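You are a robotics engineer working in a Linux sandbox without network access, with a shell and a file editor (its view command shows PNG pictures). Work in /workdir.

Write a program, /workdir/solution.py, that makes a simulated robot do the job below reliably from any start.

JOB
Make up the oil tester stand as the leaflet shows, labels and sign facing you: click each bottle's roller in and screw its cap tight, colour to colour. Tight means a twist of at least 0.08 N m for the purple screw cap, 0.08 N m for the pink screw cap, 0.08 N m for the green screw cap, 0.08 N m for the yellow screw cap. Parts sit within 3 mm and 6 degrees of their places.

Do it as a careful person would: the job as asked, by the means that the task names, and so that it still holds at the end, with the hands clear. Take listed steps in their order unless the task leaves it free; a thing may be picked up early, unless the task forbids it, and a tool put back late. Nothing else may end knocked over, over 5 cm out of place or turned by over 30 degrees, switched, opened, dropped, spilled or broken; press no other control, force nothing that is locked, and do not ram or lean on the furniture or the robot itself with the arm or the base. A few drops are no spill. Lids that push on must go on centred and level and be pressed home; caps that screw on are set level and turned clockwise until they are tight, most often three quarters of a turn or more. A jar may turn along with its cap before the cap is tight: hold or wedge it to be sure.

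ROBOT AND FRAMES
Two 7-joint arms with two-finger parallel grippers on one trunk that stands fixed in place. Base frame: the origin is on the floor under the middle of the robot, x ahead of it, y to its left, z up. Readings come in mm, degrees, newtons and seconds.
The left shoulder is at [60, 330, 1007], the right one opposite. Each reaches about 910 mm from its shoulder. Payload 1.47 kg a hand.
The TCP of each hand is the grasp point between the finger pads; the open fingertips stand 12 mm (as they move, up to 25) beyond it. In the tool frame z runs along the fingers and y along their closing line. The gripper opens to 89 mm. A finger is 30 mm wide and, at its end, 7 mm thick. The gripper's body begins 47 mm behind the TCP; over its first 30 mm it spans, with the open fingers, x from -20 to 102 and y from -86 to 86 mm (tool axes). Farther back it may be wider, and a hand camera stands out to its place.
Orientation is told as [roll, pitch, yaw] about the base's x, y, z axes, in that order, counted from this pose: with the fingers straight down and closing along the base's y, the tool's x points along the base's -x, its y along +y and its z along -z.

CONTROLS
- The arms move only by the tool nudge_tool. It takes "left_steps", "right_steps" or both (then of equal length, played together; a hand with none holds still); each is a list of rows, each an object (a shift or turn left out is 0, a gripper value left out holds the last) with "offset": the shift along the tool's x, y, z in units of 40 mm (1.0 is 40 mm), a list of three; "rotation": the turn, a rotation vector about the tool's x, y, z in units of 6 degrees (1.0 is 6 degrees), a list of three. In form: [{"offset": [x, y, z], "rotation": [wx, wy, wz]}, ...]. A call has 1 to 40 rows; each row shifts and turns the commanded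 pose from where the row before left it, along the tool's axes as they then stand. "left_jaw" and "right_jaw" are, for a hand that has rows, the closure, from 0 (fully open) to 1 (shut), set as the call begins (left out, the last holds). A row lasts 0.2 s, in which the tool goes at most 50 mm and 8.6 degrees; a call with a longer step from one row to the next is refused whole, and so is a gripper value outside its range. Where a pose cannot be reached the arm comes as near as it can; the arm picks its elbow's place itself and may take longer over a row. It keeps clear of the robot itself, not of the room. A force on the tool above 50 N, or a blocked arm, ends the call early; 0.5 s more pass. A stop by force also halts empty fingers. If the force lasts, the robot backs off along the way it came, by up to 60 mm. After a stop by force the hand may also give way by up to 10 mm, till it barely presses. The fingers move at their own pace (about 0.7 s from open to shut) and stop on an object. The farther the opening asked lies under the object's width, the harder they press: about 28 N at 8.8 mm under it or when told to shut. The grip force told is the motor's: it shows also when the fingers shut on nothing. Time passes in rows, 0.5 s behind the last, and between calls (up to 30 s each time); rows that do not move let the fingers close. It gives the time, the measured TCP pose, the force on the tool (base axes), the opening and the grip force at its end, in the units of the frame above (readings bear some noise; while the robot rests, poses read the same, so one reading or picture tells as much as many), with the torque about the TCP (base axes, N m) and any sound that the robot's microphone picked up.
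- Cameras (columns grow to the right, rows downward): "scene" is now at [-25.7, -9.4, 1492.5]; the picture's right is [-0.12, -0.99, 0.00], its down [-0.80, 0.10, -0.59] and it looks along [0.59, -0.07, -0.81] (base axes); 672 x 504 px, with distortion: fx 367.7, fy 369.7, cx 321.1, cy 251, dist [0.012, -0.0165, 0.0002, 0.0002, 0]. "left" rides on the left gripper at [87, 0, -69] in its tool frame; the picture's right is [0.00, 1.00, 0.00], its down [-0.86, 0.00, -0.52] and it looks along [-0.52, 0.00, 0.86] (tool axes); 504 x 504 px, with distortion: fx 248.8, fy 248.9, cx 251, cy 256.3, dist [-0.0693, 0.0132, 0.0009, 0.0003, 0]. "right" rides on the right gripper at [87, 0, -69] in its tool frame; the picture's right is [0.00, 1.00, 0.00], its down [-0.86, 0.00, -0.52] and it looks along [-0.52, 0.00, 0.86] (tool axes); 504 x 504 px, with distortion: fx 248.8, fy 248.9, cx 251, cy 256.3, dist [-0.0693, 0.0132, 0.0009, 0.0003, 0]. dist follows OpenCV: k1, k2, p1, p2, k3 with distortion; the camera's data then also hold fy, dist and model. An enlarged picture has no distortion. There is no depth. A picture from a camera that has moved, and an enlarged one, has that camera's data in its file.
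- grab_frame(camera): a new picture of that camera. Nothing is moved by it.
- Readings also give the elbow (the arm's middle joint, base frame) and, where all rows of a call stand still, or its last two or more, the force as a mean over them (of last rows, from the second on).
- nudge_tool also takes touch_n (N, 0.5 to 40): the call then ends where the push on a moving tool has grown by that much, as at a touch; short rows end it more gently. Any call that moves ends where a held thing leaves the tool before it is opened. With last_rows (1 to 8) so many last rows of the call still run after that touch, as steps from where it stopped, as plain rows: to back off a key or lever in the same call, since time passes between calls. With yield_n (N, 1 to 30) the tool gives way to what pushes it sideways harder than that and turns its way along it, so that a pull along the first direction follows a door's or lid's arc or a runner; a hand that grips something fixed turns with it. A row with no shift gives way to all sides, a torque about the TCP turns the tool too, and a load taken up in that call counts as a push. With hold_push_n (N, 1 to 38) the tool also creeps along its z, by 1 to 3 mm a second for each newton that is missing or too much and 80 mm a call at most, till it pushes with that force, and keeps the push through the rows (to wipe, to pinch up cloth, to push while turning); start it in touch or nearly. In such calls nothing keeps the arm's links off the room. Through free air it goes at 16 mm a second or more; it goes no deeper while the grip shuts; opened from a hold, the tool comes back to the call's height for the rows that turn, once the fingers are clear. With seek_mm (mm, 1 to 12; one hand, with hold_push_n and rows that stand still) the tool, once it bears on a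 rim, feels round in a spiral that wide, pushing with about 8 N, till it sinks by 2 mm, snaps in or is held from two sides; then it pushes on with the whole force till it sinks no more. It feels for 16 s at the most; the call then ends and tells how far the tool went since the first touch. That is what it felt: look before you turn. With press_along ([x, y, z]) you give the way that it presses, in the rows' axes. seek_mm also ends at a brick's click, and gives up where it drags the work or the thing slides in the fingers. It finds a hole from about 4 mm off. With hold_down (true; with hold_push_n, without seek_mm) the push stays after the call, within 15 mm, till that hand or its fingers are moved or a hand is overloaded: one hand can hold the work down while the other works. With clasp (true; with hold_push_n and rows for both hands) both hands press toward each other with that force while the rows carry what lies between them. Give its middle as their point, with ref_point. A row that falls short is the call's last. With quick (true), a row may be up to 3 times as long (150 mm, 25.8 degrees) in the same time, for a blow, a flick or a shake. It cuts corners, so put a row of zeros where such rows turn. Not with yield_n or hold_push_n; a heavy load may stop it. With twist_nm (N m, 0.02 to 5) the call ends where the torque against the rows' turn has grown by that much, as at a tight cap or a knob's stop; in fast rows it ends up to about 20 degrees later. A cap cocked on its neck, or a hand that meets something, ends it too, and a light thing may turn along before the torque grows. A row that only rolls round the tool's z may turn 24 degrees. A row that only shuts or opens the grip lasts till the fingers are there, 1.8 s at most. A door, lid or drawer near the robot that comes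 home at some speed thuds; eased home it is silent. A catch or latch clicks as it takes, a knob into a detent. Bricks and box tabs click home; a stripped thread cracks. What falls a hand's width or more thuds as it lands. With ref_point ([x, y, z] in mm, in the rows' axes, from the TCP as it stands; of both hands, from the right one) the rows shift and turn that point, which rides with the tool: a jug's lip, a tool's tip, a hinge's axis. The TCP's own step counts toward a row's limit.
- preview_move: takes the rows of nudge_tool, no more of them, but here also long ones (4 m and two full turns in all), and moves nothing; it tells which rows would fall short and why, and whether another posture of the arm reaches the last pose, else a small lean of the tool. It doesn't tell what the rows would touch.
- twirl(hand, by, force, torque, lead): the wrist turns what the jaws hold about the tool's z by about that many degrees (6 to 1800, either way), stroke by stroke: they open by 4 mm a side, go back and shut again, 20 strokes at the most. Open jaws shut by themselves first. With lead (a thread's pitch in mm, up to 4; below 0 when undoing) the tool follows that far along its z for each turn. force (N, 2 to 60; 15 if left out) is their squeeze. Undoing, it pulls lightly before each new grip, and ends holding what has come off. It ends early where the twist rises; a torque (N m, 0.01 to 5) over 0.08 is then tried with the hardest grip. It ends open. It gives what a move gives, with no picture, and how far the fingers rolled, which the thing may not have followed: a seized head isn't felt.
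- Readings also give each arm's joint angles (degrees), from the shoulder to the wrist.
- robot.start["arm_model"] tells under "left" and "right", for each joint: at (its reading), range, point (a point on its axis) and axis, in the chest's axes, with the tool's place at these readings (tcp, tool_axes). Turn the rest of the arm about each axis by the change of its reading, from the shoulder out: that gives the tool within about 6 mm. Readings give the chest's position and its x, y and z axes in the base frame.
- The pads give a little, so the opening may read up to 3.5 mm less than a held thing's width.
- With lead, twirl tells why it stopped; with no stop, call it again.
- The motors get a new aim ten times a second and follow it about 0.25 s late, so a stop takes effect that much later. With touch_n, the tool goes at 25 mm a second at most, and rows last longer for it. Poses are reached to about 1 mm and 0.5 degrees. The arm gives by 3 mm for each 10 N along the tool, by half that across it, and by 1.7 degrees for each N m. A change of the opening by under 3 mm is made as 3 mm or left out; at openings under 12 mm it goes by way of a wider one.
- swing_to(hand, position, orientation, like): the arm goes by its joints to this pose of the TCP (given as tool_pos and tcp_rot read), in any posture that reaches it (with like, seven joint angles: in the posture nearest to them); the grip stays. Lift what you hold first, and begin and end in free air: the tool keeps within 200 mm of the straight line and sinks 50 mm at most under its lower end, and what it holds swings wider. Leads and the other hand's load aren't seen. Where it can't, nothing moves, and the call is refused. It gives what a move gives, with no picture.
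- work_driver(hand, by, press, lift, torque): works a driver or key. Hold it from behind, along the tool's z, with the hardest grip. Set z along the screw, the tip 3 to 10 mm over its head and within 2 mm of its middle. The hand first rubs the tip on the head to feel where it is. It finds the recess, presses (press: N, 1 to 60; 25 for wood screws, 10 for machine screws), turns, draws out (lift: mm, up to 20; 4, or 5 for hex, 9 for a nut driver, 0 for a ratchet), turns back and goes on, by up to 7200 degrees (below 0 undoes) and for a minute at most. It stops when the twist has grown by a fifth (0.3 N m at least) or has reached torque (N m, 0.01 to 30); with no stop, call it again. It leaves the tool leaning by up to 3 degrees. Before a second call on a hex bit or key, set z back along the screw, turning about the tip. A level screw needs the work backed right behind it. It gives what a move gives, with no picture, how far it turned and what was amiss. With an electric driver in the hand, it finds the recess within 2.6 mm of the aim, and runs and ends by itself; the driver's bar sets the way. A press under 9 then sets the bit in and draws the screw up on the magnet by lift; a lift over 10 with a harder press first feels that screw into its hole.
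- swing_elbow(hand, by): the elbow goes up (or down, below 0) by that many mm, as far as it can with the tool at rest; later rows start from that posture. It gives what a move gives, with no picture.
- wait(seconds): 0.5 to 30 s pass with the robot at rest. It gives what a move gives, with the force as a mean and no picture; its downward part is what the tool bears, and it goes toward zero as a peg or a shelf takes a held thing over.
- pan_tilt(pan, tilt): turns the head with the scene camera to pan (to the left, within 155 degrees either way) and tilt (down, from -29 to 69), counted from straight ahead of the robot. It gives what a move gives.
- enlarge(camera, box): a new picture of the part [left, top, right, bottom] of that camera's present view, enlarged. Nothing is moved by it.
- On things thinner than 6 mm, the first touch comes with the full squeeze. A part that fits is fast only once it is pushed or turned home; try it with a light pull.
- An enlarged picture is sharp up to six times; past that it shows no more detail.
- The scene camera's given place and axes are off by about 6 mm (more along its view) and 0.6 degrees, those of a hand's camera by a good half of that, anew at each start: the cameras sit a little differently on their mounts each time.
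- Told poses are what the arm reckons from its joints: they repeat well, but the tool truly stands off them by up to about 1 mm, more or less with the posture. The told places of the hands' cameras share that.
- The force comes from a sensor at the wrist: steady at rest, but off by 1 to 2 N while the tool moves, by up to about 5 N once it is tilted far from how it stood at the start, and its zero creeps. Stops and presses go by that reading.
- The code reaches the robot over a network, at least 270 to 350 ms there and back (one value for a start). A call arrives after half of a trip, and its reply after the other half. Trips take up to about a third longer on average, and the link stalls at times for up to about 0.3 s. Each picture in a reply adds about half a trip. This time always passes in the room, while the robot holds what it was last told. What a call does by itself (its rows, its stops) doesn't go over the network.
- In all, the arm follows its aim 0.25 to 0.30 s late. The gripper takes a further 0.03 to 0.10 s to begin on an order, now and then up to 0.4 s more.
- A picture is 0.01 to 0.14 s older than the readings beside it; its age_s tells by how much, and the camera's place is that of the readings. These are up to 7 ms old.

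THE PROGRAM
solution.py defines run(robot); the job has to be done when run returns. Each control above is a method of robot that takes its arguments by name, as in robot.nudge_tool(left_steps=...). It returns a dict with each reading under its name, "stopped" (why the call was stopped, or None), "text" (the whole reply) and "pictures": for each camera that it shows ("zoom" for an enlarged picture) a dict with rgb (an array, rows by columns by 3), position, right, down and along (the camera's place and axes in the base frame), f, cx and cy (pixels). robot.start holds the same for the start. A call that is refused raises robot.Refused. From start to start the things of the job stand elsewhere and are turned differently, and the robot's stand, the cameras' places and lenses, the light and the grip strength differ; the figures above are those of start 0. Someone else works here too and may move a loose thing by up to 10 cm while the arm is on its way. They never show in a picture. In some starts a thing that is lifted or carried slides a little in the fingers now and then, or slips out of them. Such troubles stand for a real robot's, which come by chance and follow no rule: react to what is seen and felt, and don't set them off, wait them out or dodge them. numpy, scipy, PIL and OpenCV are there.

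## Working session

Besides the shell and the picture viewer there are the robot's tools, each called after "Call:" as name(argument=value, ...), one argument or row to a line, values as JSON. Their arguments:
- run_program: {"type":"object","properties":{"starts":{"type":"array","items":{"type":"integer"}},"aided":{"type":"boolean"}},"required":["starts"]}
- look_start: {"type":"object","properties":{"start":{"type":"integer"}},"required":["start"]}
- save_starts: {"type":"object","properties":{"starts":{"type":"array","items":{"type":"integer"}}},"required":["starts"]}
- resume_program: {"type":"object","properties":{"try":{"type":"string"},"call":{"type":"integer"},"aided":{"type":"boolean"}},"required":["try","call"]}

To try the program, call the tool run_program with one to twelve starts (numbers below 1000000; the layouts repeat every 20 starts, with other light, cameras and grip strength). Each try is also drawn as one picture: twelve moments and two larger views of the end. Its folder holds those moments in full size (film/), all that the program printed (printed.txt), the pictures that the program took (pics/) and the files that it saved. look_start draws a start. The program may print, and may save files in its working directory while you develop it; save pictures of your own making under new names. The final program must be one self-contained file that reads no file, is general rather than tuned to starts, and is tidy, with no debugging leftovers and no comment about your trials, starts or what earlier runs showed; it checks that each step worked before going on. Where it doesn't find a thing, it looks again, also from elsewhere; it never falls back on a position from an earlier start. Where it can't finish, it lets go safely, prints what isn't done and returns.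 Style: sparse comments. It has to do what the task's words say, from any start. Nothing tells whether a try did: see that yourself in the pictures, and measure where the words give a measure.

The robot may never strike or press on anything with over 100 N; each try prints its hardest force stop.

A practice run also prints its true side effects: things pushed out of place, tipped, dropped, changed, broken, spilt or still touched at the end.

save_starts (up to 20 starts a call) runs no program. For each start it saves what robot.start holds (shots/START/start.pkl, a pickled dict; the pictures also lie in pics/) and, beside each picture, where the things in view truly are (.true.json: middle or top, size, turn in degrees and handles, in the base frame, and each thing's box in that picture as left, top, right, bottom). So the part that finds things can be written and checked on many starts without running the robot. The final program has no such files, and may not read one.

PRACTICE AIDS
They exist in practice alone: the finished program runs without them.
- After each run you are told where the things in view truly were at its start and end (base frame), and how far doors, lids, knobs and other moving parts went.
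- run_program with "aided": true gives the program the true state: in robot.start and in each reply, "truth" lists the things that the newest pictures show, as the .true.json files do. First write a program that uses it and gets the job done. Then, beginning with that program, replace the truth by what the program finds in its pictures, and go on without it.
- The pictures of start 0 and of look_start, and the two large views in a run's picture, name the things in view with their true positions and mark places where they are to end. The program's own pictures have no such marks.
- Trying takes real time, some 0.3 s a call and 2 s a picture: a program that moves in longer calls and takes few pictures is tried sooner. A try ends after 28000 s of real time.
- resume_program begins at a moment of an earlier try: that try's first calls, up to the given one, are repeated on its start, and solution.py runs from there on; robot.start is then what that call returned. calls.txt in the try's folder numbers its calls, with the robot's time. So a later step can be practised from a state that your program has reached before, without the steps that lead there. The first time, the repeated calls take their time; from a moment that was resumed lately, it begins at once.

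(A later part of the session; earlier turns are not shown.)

```bash
cd /workdir && cat src/4_parts.py src/5_arm.py
```

```text
# ---------------------------------------------------------------- the parts

# A part's frame lies in the middle of its foot, z along its axis; its print faces -x.

def tube(radius, low, high, spacing):
    """Points with their normals, six numbers each."""
    rows = [np.c_[ring(radius, z, 16), ring(1, 0, 16)] for z in np.arange(low + spacing / 2, high, spacing)]
    return np.vstack(rows)


def disc(inner, outer, z, spacing):
    points = grid(steps(outer, spacing), steps(outer, spacing), [z])
    points = points[(norm(points[:, :2]) >= inner) & (norm(points[:, :2]) < outer - 0.5)]
    return np.c_[points, np.tile(UP, (len(points), 1))]


def bottle_faces(quarters, heights):
    face = grid([-13], (-8, 0, 8), heights, [-1], [0], [0]).reshape(-1, 2, 3)
    return np.vstack([(face @ turn("z", 90 * k).T).reshape(-1, 6) for k in quarters])


def card(ys, zs):
    return grid([-1], ys, zs, [-1], [0], [0])


def crescent():
    points = card(steps(14, 2), 50 + steps(14, 2))
    return points[(norm(points[:, 1:3] - (0, 50)) < 13.5) & (norm(points[:, 1:3] - (-6.5, 51.5)) > 13.7)]


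def sign_print():
    """The sign's rim, both flanks of its border line and the back of its moon, as edges that rise toward the card."""
    frames = [rectangle(0, 0, 0, 60, 62.5, 4, 3), rectangle(0, 0, 0, 55.2, 57.7, 4, 4), rectangle(0, 0, 0, 56.8, 59.3, 4, 4)[:, ::-1]]
    moon = circle(14.5, 0, 40)[:, ::-1] - vec(0, 12.5, 0)
    flat = np.vstack(frames + [moon[moon[:, 0, 0] > -2]])
    edges = np.stack([np.full(flat.shape[:2], -1.0), flat[..., 0], flat[..., 1] + 62.5], -1)
    return edges[edges[:, 0, 2] > 20]


@dataclass(frozen=True, eq=False)
class Kind:
    name: str
    width: float
    middle: float
    outline: np.ndarray     # corners of what the shades cover
    body: np.ndarray        # points that must not be hit
    skin: dict              # shade -> points with normals; "own" is the part's colour
    rims: np.ndarray        # edges that show from above
    sides: int = 1          # how many turns about its axis look different
    rest: float = 0         # height of its foot over the ground as it is laid out
    least_seen: float = 0.03

    def silhouette(self, view, pose):
        flat = view.project(pose(self.outline)) / view.scale(pose(self.middle * UP))
        hull = cv2.convexHull(np.float32(flat), returnPoints=False)[:, 0]
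        ends = zip(self.outline[hull], self.outline[np.roll(hull, 1)], norm(flat[hull] - flat[np.roll(hull, 1)]))
        return np.vstack([line(a + (b - a) / 8, b - (b - a) / 8, 2 + int(length / 2)) for a, b, length in ends])

    def edges(self, view, pose):
        return np.vstack([self.silhouette(view, pose), self.rims])


SHOULDER_EDGES = rectangle(0, 0, 59.5, 12.75, 12.75, 2, 3)
BOTTLE = Kind(
    "bottle", 26, 36, np.vstack([grid((-12.75, 12.75), (-12.75, 12.75), (1, 59.5)), ring(8, 76)]),
    np.vstack([block((-13, 13), (-13, 13), (0, 62), 9), ring(8.5, 76, 8)]),
    {"glass": np.vstack([bottle_faces([0], (3, 10, 17)), bottle_faces((1, 2, 3), range(3, 45, 7)),
                         disc(0, 15, 60, 6), tube(8.2, 60, 76, 16), disc(0, 8.5, 76, 5)]),
     "own": np.vstack([bottle_faces([0], (24, 29, 48, 55)), bottle_faces((1, 2, 3), (49, 55))])},
    np.vstack([SHOULDER_EDGES, circle(7.9, 76, 32), circle(6.3, 76, 24), line((13, -10, 45), (13, 10, 45), 10)]), sides=24)
ROLLER = Kind(
    "roller", 14.8, 13, np.vstack([ring(7.3, 8.5), ring(7.3, 18), ring(5.8, 20.8)]),
    np.vstack([ring(5.5, 0, 6), ring(7.4, 8, 8), ring(7.4, 17, 8), [(0, 0, 23)]]),
    {"own": np.vstack([tube(7.3, 8.5, 18, 3.2), disc(5.2, 7.4, 19, 1.8)])},
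    np.vstack([circle(7.2, 18, 32), circle(5, 20, 32)]), rest=4)
CAP = Kind(
    "cap", 23, 17, np.vstack([ring(11.6, 0), ring(11.6, 32.3)]),
    np.vstack([ring(11.5, z, 10) for z in (0, 11, 22, 33.5)]),
    {"own": np.vstack([tube(11.3, 0, 33.5, 5.6), disc(0, 11.3, 33.5, 4.5)])}, circle(10.4, 34))
HOLDER = Kind(
    "holder", 30, 25, np.vstack([ring(15.2, 0), ring(15.2, 50)]),
    np.vstack([ring(15, z, 10) for z in (0, 12, 25, 38, 50, 65, 79)]),
    {"own": np.vstack([tube(15, 0, 50, 7), disc(11, 15, 50, 3)]), "busy": np.vstack([tube(7, 56, 77, 7), disc(0, 8, 75, 4)])},
    circle(15.1, 50, 64))
SIGN = Kind(
    "sign", 2, 50, crescent()[:, :3], block((0, 0), (-60, 60), (0, 125), 10),
    {"own": crescent(), "busy": np.vstack([card((-56, 56), range(25, 120, 10)), card(steps(30, 12), (80, 97))]),
     "blank": card((-44, -26, 26, 44), (30, 48, 66))}, sign_print(), sides=36, rest=2, least_seen=0.3)


@dataclass(frozen=True)
class Part:
    kind: Kind
    colour: str

    def __str__(self):
        return self.kind.name if self.kind in (HOLDER, SIGN) else f"{self.colour} {self.kind.name}"


# ---------------------------------------------------------------- finding them

COMPASS = ring(1, 0, 12)[:, :2]


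def likeness(views, part, spots, turns):
    """How well the part explains the pictures, for each pair of a foot position and an orientation."""
    keys = [part.colour if key == "own" else key for key in part.kind.skin]
    hits, weights = np.zeros((2, len(keys) + 1, len(spots)))
    for view in views:
        def place(points):
            return spots[:, None] + points @ turns.transpose(0, 2, 1)

        def count(k, image, uv, weight):
            weight = weight * view.shows(uv)
            hits[k] += (sample(image, uv) * weight).sum(1)
            weights[k] += weight.sum(1)

        toward = np.einsum("ni,nij->nj", view.eye.p - spots - part.kind.middle * turns[:, :, 2], turns)
        toward /= norm(toward)[:, None]
        for k, (key, skin) in enumerate(zip(keys, part.kind.skin.values())):
            count(k, view.shades[key], view.project(place(skin[:, :3])), np.maximum(toward @ skin[:, 3:].T, 0))
        corners = view.project(place(part.kind.outline))
        halo = np.take_along_axis(corners, np.argmax(corners @ COMPASS.T, 1)[..., None], 1)
        halo += COMPASS * (1 + 2 * view.scale(spots))[:, None, None]
        halo = np.hstack([halo, (halo + np.roll(halo, 1, 1)) / 2])
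        count(-1, np.max([view.shades[key] for key in keys if key not in ("busy", "blank")], 0), halo, 1.0)
    shares = (hits[:-1] + 0.4) / (weights[:-1] + 0.5)
    in_view = weights[:-1].sum(0) > part.kind.least_seen * sum(map(len, part.kind.skin.values()))
    return in_view * shares.prod(0) ** (1 / len(keys)) - hits[-1] / (weights[-1] + 1)


def is_upright(pose):
    return pose.R[2, 2] > 0.7


def polish(views, part, pose, strides=(4, 2, 1), heights=(0,)):
    """Slide and turn a pose on its ground to where it explains the pictures best."""
    moves = grid((0, -1, 1), (0, -1, 1), (0, -1, 1) if part.kind.sides > 1 or not is_upright(pose) else [0], heights)
    for stride in strides:
        for _ in range(5):
            turns = turn("z", 2 * stride * moves[:, 2]).reshape(-1, 3, 3) @ pose.R
            middles = pose(part.kind.middle * UP) + np.c_[stride * moves[:, :2], stride * moves[:, 3]]
            spots = middles - part.kind.middle * turns[:, :, 2]
            scores = likeness(views, part, spots, turns)
            best = np.argmax(scores)
            pose = Pose(spots[best], turns[best])
            if best == 0:
                break
    return pose, scores[best]


def postures(kind):
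    """For standing and lying: the height of the middle over the ground, and the orientations."""
    yield kind.rest + kind.middle, np.array([turn("z", 360 * k / kind.sides) for k in range(kind.sides)])
    if kind is not SIGN:
        rolls = (0, 90, 180, 270) if kind is BOTTLE else (0,)
        yield kind.width / 2, np.array([turn("ZYZ", (yaw, 90, roll)) for yaw in range(0, 360, 20) for roll in rolls])


def search(views, part, ground, last=None):
    """The likeliest pose of a part, near its last one or on the given ground points, and its likeness."""
    kind, found = part.kind, [polish(views, part, last, (2, 1)) if last else (None, 0.0)]
    coloured = vec(0, kind.skin["own"][:, 1].mean(), kind.middle)
    for height, turns in postures(kind):
        middles = ground + height * UP
        seen, covered = np.zeros((2, len(middles)))
        for view in views:
            shade = np.maximum(view.shades[part.colour], view.shades["glass"] * (kind is BOTTLE))
            uv = view.project(middles)
            seen += view.shows(uv)
            covered += view.shows(uv) * sample(cv2.GaussianBlur(shade, (0, 0), view.f / 80), uv)
        cover = covered / np.maximum(seen, 1)
        order = np.argsort(-cover)[:max(90, 6000 // len(turns))]
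        middles = middles[order[cover[order] > 0.15]]
        if len(middles):
            every = np.tile(turns, (len(middles), 1, 1))
            spots = np.repeat(middles, len(turns), 0) - every @ coloured
            scores = likeness(views, part, spots, every)
            found += [polish(views, part, Pose(spots[k], every[k])) for k in np.argsort(-scores)[:3] if scores[k] > 0.3]
    return max(found, key=lambda f: f[1])


def pinpoint(view, part, guess, reach=6):
    """A part's exact pose from a close picture taken over it, or None if it isn't there."""
    kind, upright = part.kind, is_upright(guess)
    edges = kind.silhouette if not upright else SHOULDER_EDGES if kind is BOTTLE else kind.edges
    shots = [(view, view.tone, edges)]
    pose = best_shift(shots, guess, grid(steps(reach, 0.5), steps(reach, 0.5), [0]))
    pose, share = fit_edges(shots, pose, vec(2, 2, 1, 0, 0, 6 * (kind is BOTTLE or not upright)), (2, 1.2, 0.7, 0.5))
    return Pose(np.r_[pose.p[:2], guess.p[2]], pose.R) if share > 0.45 else None


def is_there(view, part, pose):
    return likeness([view], part, pose.p[None], pose.R[None])[0] > 0.3


def follow_slide(view, part, held, grip, down):
    """A held part's pose, all in the tool's frame: as it was, slid and swung about the grip, or None."""
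    kind, found = part.kind, []
    usual = len(kind.edges(view, held))
    for drop, swing in product(range(0, int(0.8 * kind.middle), 3), steps(24, 4 if kind is BOTTLE else 8)):
        guess = Pose(grip, turn("y", swing)) @ Pose(drop * down - grip) @ held
        pose, share = fit_edges([(view, view.tone, kind.edges)], guess, vec(2, 0.7, 2.5, 0, 3, 0), (1.2, 0.8, 0.5, 0.4))
        uv, normals = project_edges(view, pose(kind.edges(view, pose)))
        normals *= 0.3 * view.scale(pose(kind.middle * UP))
        contrast = np.tanh(norm(sample(view.tone, uv + normals) - sample(view.tone, uv - normals)) / 20)
        score = (contrast - 0.4).sum() / usual
        shift = pose(kind.middle * UP) - held(kind.middle * UP)
        swung = norm(pose.R[:, 2] - held.R[:, 2]) * kind.middle > 1.3
        dropped = shift @ down > 2.5
        if swung or norm(shift) > 3:
            found.append((score - (1.5 + 0.4 * swung + 3 * (not dropped)) / kind.middle, share, pose))
        else:
            found.append((score, share, held.shifted(0.6 * (shift - down * (shift @ down)))))
    _, share, pose = max(found, key=lambda f: f[0])
    return pose if share > 0.5 else None


def fit_sign(view, guesses, spread):
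    shots = [(view, view.tone[..., 2], SIGN.rims)]
    pose, share = max((fit_edges(shots, g, spread, (2, 1.2, 0.7, 0.5)) for g in guesses), key=lambda f: f[1])
    return pose if share > 0.5 else None


# ---------------------------------------------------------------- the arms

class Setback(Exception):
    """A step went wrong; a new attempt may mend it."""


FINGERS_DOWN = np.diag([-1.0, 1.0, -1.0])
CAMERA_AHEAD = turn("z", 180) @ FINGERS_DOWN
FULL_WIDTH = 88.9
CAMERA_DOWN = 31        # the tilt at which a hand's camera looks straight down


def lean(yaw, tilt, bank=0):
    """Tool axes with the camera on the side of the heading yaw and the fingers tilted toward it."""
    return turn("ZXY", (yaw, bank, -tilt)) @ CAMERA_AHEAD


def angles_of(R):
    yaw, bank, tilt = Rotation.from_matrix(R @ CAMERA_AHEAD.T).as_euler("ZXY", degrees=True)
    return vec(yaw, -tilt, bank)


def hand_boxes(width):
    """The hand as boxes: lower and upper corners in (tool x, |tool y|, tool z)."""
    h, tip = width / 2, fingertip(width)
    return np.array([[(-15, h, tip - 38), (15, h + 7, tip)],
                     [(-10, h, tip - 38), (10, h + 14, tip - 9)],
                     [(-12, h, tip - 50), (12, h + 24, tip - 36)],
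                     [(-18, 0, tip - 90), (18, h + 38, tip - 50)],
                     [(-20, 0, -77), (102, 45, -47)],
                     [(-42, 0, -300), (102, 55, -77)]])


def hand_points(width):
    half = np.vstack([block(*box.T, 35) for box in hand_boxes(width)])
    return np.vstack([half, half * (1, -1, 1)])


def clearance(tool, width, obstacles, ground):
    """The least gap to the obstacles of a hand that comes straight down to this pose."""
    if tool(hand_points(width))[:, 2].min() < ground + 1:
        return -1
    boxes = hand_boxes(width)
    near = obstacles[norm(obstacles - tool.p) < 320]
    points = tool.inverse()(np.vstack([near - height * UP for height in (0, 8, 16, 28, 44, 65, 90)]))
    points[:, 1] = abs(points[:, 1])
    return norm(np.maximum(np.maximum(boxes[:, :1] - points, points - boxes[:, 1:]), 0)).min(initial=100)


class Arm:
    """Moves are told for the point ref of the tool and with the angles of lean()."""

    def __init__(self, robot, hand):
        self.robot, self.hand, self.readings = robot, hand, robot.start
        self.side = 1 if hand == "left" else -1
        self.shoulder = vec(60, 330 * self.side, 1007)
        self.home = vec(560, 330 * self.side, 1000)
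        self.ref = np.zeros(3)
        self.heard = ""
        self.lens = View(robot.start["pictures"][hand])
        self.mount = self.tool.inverse() @ self.lens.eye
        self.correction, self.balance = Pose(), 1.0
        self.sync()

    @property
    def tool(self):
        rpy = self.readings[f"{self.hand}_tcp_rot"]
        return Pose(self.readings[f"{self.hand}_tool_pos"], turn("xyz", rpy) @ FINGERS_DOWN)

    @property
    def width(self):
        return self.readings[f"{self.hand}_gripper_width"]

    @property
    def point(self):
        """Where the ref point is meant to be."""
        return self.tcp + lean(*self.angles) @ self.ref

    @property
    def reached(self):
        return self.tool(self.ref)

    def sync(self):
        self.sent = self.tool
        self.tcp, self.angles = self.sent.p, angles_of(self.sent.R)

    def stretch(self, tool):
        """Distance from shoulder to wrist that a tool pose needs; the arm ends at about 645."""
        span = tool(-247 * UP) - self.shoulder
        along = span @ tool.R[:, 2]
        return np.hypot(along, np.sqrt(span @ span - along ** 2) - 76)

    def row(self, tcp, angles):
        # The robot rounds each row, so the remainder is carried into the next.
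        offset = np.round(self.sent.inverse()(tcp), 1)
        rotation = np.round(Rotation.from_matrix(self.sent.R.T @ lean(*angles)).as_rotvec(degrees=True), 1)
        self.sent = self.sent @ Pose(offset, Rotation.from_rotvec(rotation, degrees=True).as_matrix())
        return {"offset": (offset / 40).tolist(), "rotation": (rotation / 6).tolist()}

    def push(self, *way, width=None, step=35.0, swing=7.0, rest=0, **stops):
        """Follow (point, angles) pairs, where None keeps either; true if a touch or twist ended it."""
        point, angles = self.point, self.angles
        path = []
        for to_point, to_angles in way:
            to_point = point if to_point is None else to_point
            to_angles = angles if to_angles is None else np.r_[to_angles, 0][:3]
            n = int(np.ceil(max(norm(to_point - point) / step, norm(to_angles - angles) / swing, 1)))
            path += zip(np.linspace(point, to_point, n + 1)[1:], np.linspace(angles, to_angles, n + 1)[1:])
            point, angles = to_point, to_angles
        path = [(p - lean(*a) @ self.ref, a) for p, a in path + [(point, angles)] * rest]
        jaw = {} if width is None else {f"{self.hand}_jaw": float(np.clip(1 - width / FULL_WIDTH, 0, 1))}
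        for first in range(0, len(path), 40):
            piece, origin = path[first:first + 40], self.tcp
            rows = [self.row(*pose) for pose in piece]
            try:
                self.readings = self.robot.nudge_tool(**{f"{self.hand}_steps": rows}, **jaw, **stops)
            except self.robot.Refused as refusal:
                self.sync()
                raise Setback(f"a move was refused: {refusal}")
            self.heard += str(self.readings.get("heard") or "")
            self.tcp, self.angles = piece[-1]
            stop = self.readings["stopped"]
            if stop:
                travel, angles = self.tcp - origin, self.angles
                self.sync()
                if "row's line" in stop:
                    self.tcp, self.angles = origin + travel * ((self.tcp - origin) @ travel) / (travel @ travel), angles
                    self.sent = Pose(self.tcp, lean(*angles))
                elif "torque grew" not in stop:
                    raise Setback(stop)
                return True
        return False

    def move(self, *way, **options):
        """Like push, through free air, and sure to have arrived."""
        self.push(*way, rest=1, **options)
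        goal = self.point, self.angles
        for again in (True, False):
            if norm(self.reached - goal[0]) < 4 and norm(wrap(angles_of(self.tool.R) - goal[1])) < 3:
                return
            self.sync()
            if again:
                self.push(goal, rest=1)
        raise Setback(f"the {self.hand} arm can't reach")

    def settle(self, point):
        for _ in range(3):
            miss = point - self.reached
            if norm(miss[:2]) < 0.3 and abs(miss[2]) < 0.6:
                break
            self.push((self.point + miss, None), rest=1)

    def lower(self, depth, step, touch, axis=UP):
        """Go down by this much at most; true if a touch ended it."""
        return self.push((self.point - depth * axis, None), step=step, rest=1, touch_n=touch)

    def rise(self, height, **options):
        self.move((self.point + height * UP, None), **options)

    def set_width(self, width):
        self.push(width=width, rest=4)

    def unfold(self):
        """Go to the home pose in the posture that the work is planned for."""
        orientation = Rotation.from_matrix(lean(0, 15) @ FINGERS_DOWN).as_euler("xyz", degrees=True)
        self.readings = self.robot.swing_to(hand=self.hand, position=self.home.tolist(), orientation=orientation.tolist(),
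                                            like=[0, 0, 0, 115, 0, 45, 0])
        self.sync()

    def park(self):
        """Go home; the elbow, which wanders as the arm works, is set right there."""
        self.ref = np.zeros(3)
        if norm(self.point - self.home) > 5:
            self.push((np.r_[self.point[:2], max(self.point[2], self.home[2] - 60)], None), (self.home, (0, 15)), rest=1)
            self.unfold()

    def picture(self, box):
        reply = self.robot.enlarge(camera=self.hand, box=[int(b) for b in box])
        return View(reply["pictures"]["zoom"], self.correction, self.balance)

    def look(self, point, half):
        """An enlarged picture that shows so many mm to each side of a point."""
        self.lens.eye = self.tool @ self.mount @ self.correction
        size = self.lens.rgb.shape[0]
        half = np.clip(half * self.lens.scale(point), size / 12, size / 2)
        centre = np.clip(self.lens.project(point), half, size - half)
        return self.picture([*(centre - half), *(centre + half)])

    def under_camera(self, point, angles):
        """Where the ref point is, at this point's height, when the camera is straight over it."""
        return point - (lean(*angles) @ (self.mount.p - self.ref)) * (1, 1, 0)

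    def calibrate(self):
        """Find how the camera truly sits from the look of the fingers; true if that worked."""
        self.correction, pictures = Pose(), []
        for width in (FULL_WIDTH, 26.7):
            self.set_width(width)
            pictures += [(self.look(self.tool((5, k * (width / 2 + 6), 0)), 28), self.width, k) for k in (1, -1)]
        self.mount = self.tool.inverse() @ pictures[-1][0].eye
        self.correction, share = camera_correction(pictures, self.mount)
        return share > 0.7
```

```bash
cd /workdir && sed -n 1,380p src/6_job.py
```

```text
# ---------------------------------------------------------------- the job

BOTTLES, ROLLERS, CAPS = ({colour: Part(kind, colour) for colour in COLOURS} for kind in (BOTTLE, ROLLER, CAP))
STRIP_HOLDER, OIL_SIGN = Part(HOLDER, "yellow"), Part(SIGN, "yellow")
LEAFLET_ORDER = [*BOTTLES.values(), *ROLLERS.values(), *CAPS.values(), STRIP_HOLDER, OIL_SIGN]
SEARCH_ORDER = [*BOTTLES.values(), STRIP_HOLDER, OIL_SIGN, *CAPS.values(), *ROLLERS.values()]

# Camera places for a look over the left half of the table, from the stand; a second set looks from elsewhere.
LOOKOUTS = (((-144, 150, 270), (-144, 310, 270)), ((-190, 40, 290), (-60, 200, 290), (-120, 380, 290)))
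MAX_STRETCH = 634
ATTEMPTS = 12


@dataclass(frozen=True)
class Grip:
    """How a standing part is held and set in."""
    height: float       # of the ref point over the part's foot
    ref: tuple
    opening: float
    tilts: tuple        # in order of preference
    lead_in: float      # from where it first may touch down to where it rests
    touch: float


GRIPS = {
    BOTTLE: Grip(48, (0, 0, 12), 40, (31, 23, 39, 15), 20, 10),
    ROLLER: Grip(18.5, (-6, 0, 20), 24, tuple(range(15, 41, 2)), 7, 3),
    CAP: Grip(24, (0, 0, 12), 36, tuple(range(15, 45, 2)), 20, 3),
    HOLDER: Grip(40, (0, 0, 14), 48, (35, 41, 29, 47), 14, 8),
}
LYING_GRIPS = {BOTTLE: (40, 30, 48, 20), CAP: (17, 24, 10), HOLDER: (30, 20, 38)}
RAISING_GRIPS = {BOTTLE: 45, CAP: 20, HOLDER: 33}


@dataclass(frozen=True)
class Plan:
    """One carry: a part is gripped at this height along its axis and ends with its foot at the spot."""
    arm: Arm
    height: float
    ref: tuple
    opening: float
    pick: tuple
    place: tuple
    spot: np.ndarray
    cost: float

    def tools(self, pose):
        """The tool poses at both ends, for a part that starts at this pose."""
        start, end = lean(*self.pick), lean(*self.place)
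        axis = end @ start.T @ pose.R[:, 2]
        return (Pose(pose(self.height * UP) - start @ self.ref, start),
                Pose(self.spot + self.height * axis - end @ self.ref, end))


def stroke(tilt):
    """Half the turn of one screwing stroke."""
    return 60 if tilt < 20 else 45


def place_on_stand(part):
    """Where the part's foot ends, in the stand's frame."""
    if part.kind in (HOLDER, SIGN):
        return HOLE if part.kind is HOLDER else SLOT
    return SOCKET[part.colour] + {BOTTLE: 0, ROLLER: 68, CAP: 63}[part.kind] * UP


class Job:
    def __init__(self, robot):
        self.robot = robot
        self.arms = [Arm(robot, "left"), Arm(robot, "right")]
        self.stand = None
        self.loose = {}         # part -> pose where it was last seen
        self.delivered = set()  # brought to their places, whatever came of it
        self.secured = set()    # felt to be seated, clicked or tight
        self.placed = set()     # also seen to be so
        self.turned = Counter()
        self.fixtures = []      # points of the racks that the parts come in
        self.carried = None
        self.held = None        # the carried part's pose in the tool frame
        self.origin = None      # its pose when it was picked up

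    # ------------------------------------------------------------ room and paths

    @property
    def board(self):
        return self.stand.p[2] - STAND_HEIGHT

    @property
    def filled(self):
        return [colour for colour, bottle in BOTTLES.items() if bottle in self.delivered]

    def obstacles(self, but=None):
        bodies = [pose(part.kind.body) for part, pose in self.loose.items() if part != but]
        bodies += [self.stand(place_on_stand(part) + part.kind.body) for part in self.delivered if part != but]
        return np.vstack([self.stand(STAND_BODY), *self.fixtures, *bodies])

    def use(self, arm, ref=(0, 0, 0)):
        for other in self.arms:
            if other is not arm:
                other.park()
        arm.ref = vec(*ref)

    def travel(self, arm, point, angles, part=None, **options):
        """Go up, across and down, high enough for the hand and what it carries to clear all on the way."""
        start, angles, obstacles = arm.point, np.r_[angles, 0][:3], self.obstacles(but=part)
        obstacles = obstacles[obstacles[:, 2] > self.board + 5]
        bodies = [(hand_points(max(arm.width, options.get("width", 0))), 30, 16)]
        if self.held:
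            bodies.append((self.held(part.kind.body), 18, 14))
        level = min(start[2], point[2])
        for share in np.linspace(0, 1, 6 + int(norm(point - start) / 20)):
            R = lean(*(arm.angles + share * (angles - arm.angles)))
            tool = Pose((start + share * (point - start)) * (1, 1, 0) - R @ arm.ref, R)
            for points, radius, gap in bodies:
                points = tool(points)
                below = np.where(cdist(points[:, :2], obstacles[:, :2]) < radius, obstacles[:, 2], self.board).max(1)
                level = max(level, gap + np.max(below - points[:, 2]))
        arm.move((np.r_[start[:2], max(level, start[2])], None), (None, None),
                 (np.r_[point[:2], max(level, point[2])], angles), (None, None), (point, None), **options)

    # ------------------------------------------------------------ looking

    def look_down(self, arm, camera):
        self.use(arm, arm.mount.p)
        self.travel(arm, camera, (0, CAMERA_DOWN), width=FULL_WIDTH)
        return arm.picture((72, 0, 432, 360))

    def sight_stand(self):
        """A first idea of the stand's place, from the head."""
        for pan, tilt, box in ((0, 45, (186, 140, 486, 365)), (0, 45, (96, 72, 576, 432)),
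                               (20, 45, (156, 117, 516, 387)), (-20, 45, (156, 117, 516, 387))):
            self.robot.pan_tilt(pan=pan, tilt=tilt)
            self.stand = find_stand(View(self.robot.enlarge(camera="scene", box=list(box))["pictures"]["zoom"]))
            if self.stand:
                return
        raise Setback("the stand isn't to be seen")

    def measure_stand(self, arm, level=None):
        for offset in ((-100, 50, 255), (-80, 0, 300), (-150, 0, 300)):
            view = self.look_down(arm, self.stand.p + vec(*offset) * (1, arm.side, 1))
            stand = find_stand(view, level, self.filled)
            if stand:
                self.stand = stand
                arm.balance = arm.balance * white_balance(view, stand)
                return
        raise Setback("the stand isn't to be seen")

    def prepare(self):
        for arm in self.arms:
            arm.move((vec(430, 300 * arm.side, 1060), None))
        for arm in self.arms:
            arm.unfold()
        self.sight_stand()
        levels = []
        for arm in self.arms:
            for offset in ((-97, 20, 110), (-70, 0, 125), (-130, 60, 110)):
                self.use(arm)
                self.travel(arm, self.stand.p + vec(*offset) * (1, arm.side, 1), (0, CAMERA_DOWN))
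                if arm.calibrate():
                    break
            else:
                raise Setback(f"the {arm.hand} camera can't make out its fingers")
            self.measure_stand(arm)
            levels.append(self.stand.p[2])
            self.stand.p[2] = np.mean(levels)
            self.survey(arm, LOOKOUTS[0])
        for part, pose in self.loose.items():
            if part.kind is ROLLER:
                self.fixtures.append(pose.p + block((-18, 18), (-18, 18), (2, 8), 6))
                self.fixtures += [(pose.p + other.p) / 2 + block((-18, 18), (-6, 6), (2, 8), 6)
                                  for mate, other in self.loose.items() if mate.kind is ROLLER and norm(pose.p - other.p) < 70]
            if part.kind is SIGN:
                self.fixtures.append(pose(block((-10, 10), (-68, 68), (4, 16), 7)))

    def survey(self, arm, lookouts):
        """Find the loose parts on this arm's half of the table; gives the pictures and the parts found."""
        arm.park()
        views = [self.look_down(arm, self.stand.p + vec(*offset) * (1, arm.side, 1)) for offset in lookouts]
        stand, share = fit_stand(views[0], self.stand, 0, self.filled)
        if share > 0.55:
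            self.stand = stand
        else:
            self.measure_stand(arm, self.stand.p[2])
        for view in views:
            view.explain(self.stand(STAND_BODY))
            for part in self.delivered:
                view.explain(self.stand(place_on_stand(part) + part.kind.body))
        ground = self.stand.p + grid(np.arange(-220, 170, 5), np.arange(-30, 450, 5) * arm.side, [-STAND_HEIGHT])
        found = []
        for part in SEARCH_ORDER:
            pose, score = (None, 0) if part in self.delivered else search(views, part, ground, self.loose.get(part))
            if score > 0.62:
                self.loose[part] = pose = self.on_level(views, part, pose)
                found.append(part)
                for view in views:
                    view.explain(pose(part.kind.body))
        return views, found

    def on_level(self, views, part, pose):
        """The pose on the board, or on the table beside it if that fits better."""
        middle = pose(part.kind.middle * UP)
        ray = middle - np.mean([view.eye.p for view in views], 0)
        lower, score = polish(views, part, pose.shifted(-BOARD_HEIGHT * ray / ray[2]))
        return lower if score > likeness(views, part, pose.p[None], pose.R[None])[0] + 0.01 else pose

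    def locate(self, part):
        side = self.loose[part].p[1] - self.stand.p[1] if part in self.loose else 1
        for lookouts in LOOKOUTS:
            for arm in sorted(self.arms, key=lambda a: -a.side * side):
                views, found = self.survey(arm, lookouts)
                if part in found:
                    pose = self.loose[part]
                    if part.kind is BOTTLE and is_upright(pose):
                        self.loose[part] = self.find_label(arm, part, pose, views)
                    if part.kind is CAP and not is_upright(pose):
                        self.loose[part] = self.find_opening(arm, pose)
                    return self.loose[part]
        self.loose.pop(part, None)
        raise Setback("it isn't to be seen")

    def find_label(self, arm, part, pose, views):
        """Look at a bottle from more sides till it is plain which way its label faces."""
        more = []
        for offset in ((-140, 0, 290), (0, 150, 290), (0, -150, 290)):
            rays = np.array([view.eye.p - pose(40 * UP) for view in views + more])
            if np.max(-rays @ pose.R[:, 0] / norm(rays)) > 0.3:
                break
            more.append(self.look_down(arm, pose.p + offset))
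            pose = max((polish(more, part, Pose(pose.p, pose.R @ turn("z", 90 * k)), (2, 1)) for k in range(4)),
                       key=lambda f: f[1])[0]
        return pose

    def find_opening(self, arm, pose):
        """A lying cap's pose with its foot at the end that is dark, being open."""
        flipped = pose @ Pose(33.5 * UP, turn("x", 180))
        brightness = []
        for end in (pose, flipped):
            self.look_down(arm, end(-170 * UP) + 260 * UP)
            view = arm.look(end.p, 50)
            face, flank = (sample(view.rgb, view.project(p)).mean() for p in (end(ring(4, 0)), end(17 * UP) + ring(4, 11)))
            brightness.append(face / flank)
        return pose if brightness[0] < brightness[1] else flipped

    # ------------------------------------------------------------ planning a carry

    def choose(self, part, plans):
        """The cheapest plan that is in reach and has room at both ends."""
        pose, obstacles = self.loose[part], self.obstacles(but=part)
        ground = pose(part.kind.body)[:, 2].min() - part.kind.rest
        best, best_gap = None, 0.5
        for plan in sorted(plans, key=lambda p: p.cost):
            start, end = plan.tools(pose)
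            if all(plan.arm.stretch(t) < MAX_STRETCH and plan.arm.stretch(t.shifted(50 * UP)) < MAX_STRETCH + 8 for t in (start, end)):
                gap = min(clearance(start, plan.opening, obstacles, ground), clearance(end, plan.opening, obstacles, self.board))
                if gap > 3:
                    return plan
                if gap > best_gap:
                    best, best_gap = plan, gap
        return best

    def pick_yaws(self, part, pose):
        if part.kind is BOTTLE:
            return [yaw for yaw in wrap(pose.yaw + np.arange(4) * 90) if abs(yaw) < 110]
        return steps(90, 15)

    def plans_to_stand(self, part, pose):
        grip, spot = GRIPS[part.kind], self.stand(place_on_stand(part))
        for arm, (rank, tilt), yaw in product(self.arms, enumerate(grip.tilts), self.pick_yaws(part, pose)):
            outward = bearing(spot - arm.shoulder)
            ends = {BOTTLE: [self.stand.yaw] if abs(wrap(yaw - pose.yaw)) < 1 else [],
                    ROLLER: [outward],
                    CAP: [outward + stroke(tilt)],
                    HOLDER: [self.stand.yaw - arm.side * a for a in (75, 60, 45, 0)]}[part.kind]
            for k, end in enumerate(ends):
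                cost = 10 * rank + 15 * k + abs(yaw) / 3 + 500 * (arm.side * (pose.p - self.stand.p)[1] < -100)
                yield Plan(arm, grip.height, grip.ref, grip.opening, (yaw, tilt), (end, tilt), spot, cost)

    def free_spots(self, part, arm):
        """Places on the board in front of the stand, with a cost for being crowded."""
        others = self.obstacles(but=part)
        for y in (90, 50, 10, 125, -40):
            spot = self.stand(vec(-122, y * arm.side, -STAND_HEIGHT))
            room = norm((others - spot)[:, :2]).min()
            if room > 45:
                yield spot, abs(y - 90) / 4 + 5 * max(0, 62 - room)

    def plans_aside(self, part, pose):
        """Carry a standing part to a free spot, a bottle with its label turned toward the robot."""
        grip = GRIPS[part.kind]
        for arm, tilt, yaw in product(self.arms, (15, 31, 43), self.pick_yaws(part, pose)):
            wanted = wrap(yaw - pose.yaw) if part.kind is BOTTLE else 0
            for (spot, cost), end in product(self.free_spots(part, arm), {0, wanted, np.clip(wanted, -90, 90)}):
                cost += 3 * abs(wanted - end) + abs(yaw) / 3 + tilt + 500 * (arm.side * (pose.p - self.stand.p)[1] < -100)
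                if abs(end) < 110:
                    yield Plan(arm, grip.height, grip.ref, grip.opening, (yaw, tilt), (end, tilt), spot, cost)

    def plans_for_lying(self, part, pose):
        """Stand a lying part up; failing that, lay it where and how that can be done."""
        kind, top = part.kind, bearing(pose.R[:, 2])

        def ref(tilt):
            deepest = kind.width / 2 - 2.5 - 15 * np.sin(np.radians(abs(tilt)))
            return 0, 0, fingertip(kind.width) - deepest / np.cos(np.radians(tilt))

        for arm in self.arms:
            inward = -90 * arm.side
            for spot, cost in self.free_spots(part, arm):
                cost += 500 * (arm.side * (pose.p - self.stand.p)[1] < -100)
                if abs(wrap(top - inward)) < 40:
                    yield Plan(arm, RAISING_GRIPS[kind], ref(-30), kind.width + 16, (top, -30), (inward, 60), spot, cost)
                foot = spot + kind.width / 2 * UP - kind.middle * heading(inward)
                for (rank, height), tilt, flip, extra in product(enumerate(LYING_GRIPS[kind]), (10, 25, 35), (0, 180), (16, 8)):
                    yaw = wrap(top + flip)
                    if abs(yaw) < 125:
                        yield Plan(arm, height, ref(tilt), kind.width + extra, (yaw, tilt), (wrap(inward + flip), tilt), foot,
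                                   200 + cost + 10 * rank + tilt + abs(yaw) / 3 - 3 * extra)

    # ------------------------------------------------------------ carrying

    def take(self, part, plan):
        """Look at the part from close by and grip it; gives the plan as fitted to what was seen."""
        arm, guess = plan.arm, self.loose[part]
        self.use(arm, plan.ref)
        middle = guess(part.kind.middle * UP)
        angles = plan.pick[0], max(plan.pick[1], 15)
        self.travel(arm, arm.under_camera(np.r_[middle[:2], self.board + 141], angles), angles, width=70)
        view = arm.look(middle, 50 if is_upright(guess) else 65)
        pose = pinpoint(view, part, guess)
        if not pose or not is_there(view, part, pose):
            raise Setback("it has moved")
        turned = Rotation.from_matrix(pose.R @ guess.R.T).as_rotvec(degrees=True)[2]
        plan = replace(plan, pick=(plan.pick[0] + turned, plan.pick[1]))
        point = pose(plan.height * UP)
        over = np.r_[point[:2], max(point[2] + 25, pose(part.kind.body)[:, 2].max() + 20)]
        arm.move((np.r_[point[:2], max(arm.point[2] - 20, over[2])], plan.pick), (over, None), width=plan.opening)
        arm.settle(over)
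        if arm.lower(over[2] - point[2], 5, 6):
            raise Setback("the fingers met something")
        arm.settle(point)
        self.close_on(arm, part, pose, plan.tools(pose)[0].inverse() @ pose)
        return plan

    def close_on(self, arm, part, pose, held):
        arm.set_width(0)
        if not max(1.0, part.kind.width - 4) < arm.width < part.kind.width + 2.5:
            raise Setback("the grip missed")
        self.carried, self.held, self.origin = part, held, pose

    def aim(self, arm, goal):
        """The ref point and angles that bring the carried part to this pose."""
        tool = goal @ self.held.inverse()
        return tool(arm.ref), angles_of(tool.R)

    def check_hold(self, arm, part):
        """Follow a standing part that has slid in the fingers; true if it has."""
        view = arm.look(arm.reached, 35)
        view.eye = arm.mount @ arm.correction
        before, seen = self.held, follow_slide(view, part, self.held, arm.ref, -UP @ arm.tool.R)
        if not seen:
            raise Setback("it doesn't sit right in the fingers")
        self.held = seen
        return norm(seen.p - before.p) > 3

    def let_go(self, arm, opening):
        arm.set_width(opening)
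        self.held = None

    def set_down(self, arm, part, goal, opening):
        """Lower the carried part by touch to about this pose and leave it there."""
        point, angles = self.aim(arm, goal)
        self.travel(arm, point + 24 * UP, angles, part, step=25)
        arm.settle(point + 24 * UP)
        arm.lower(45, 3, 3)
        self.let_go(arm, opening)
        self.delivered.discard(part)
        self.loose[part] = goal
        arm.rise(60)
```

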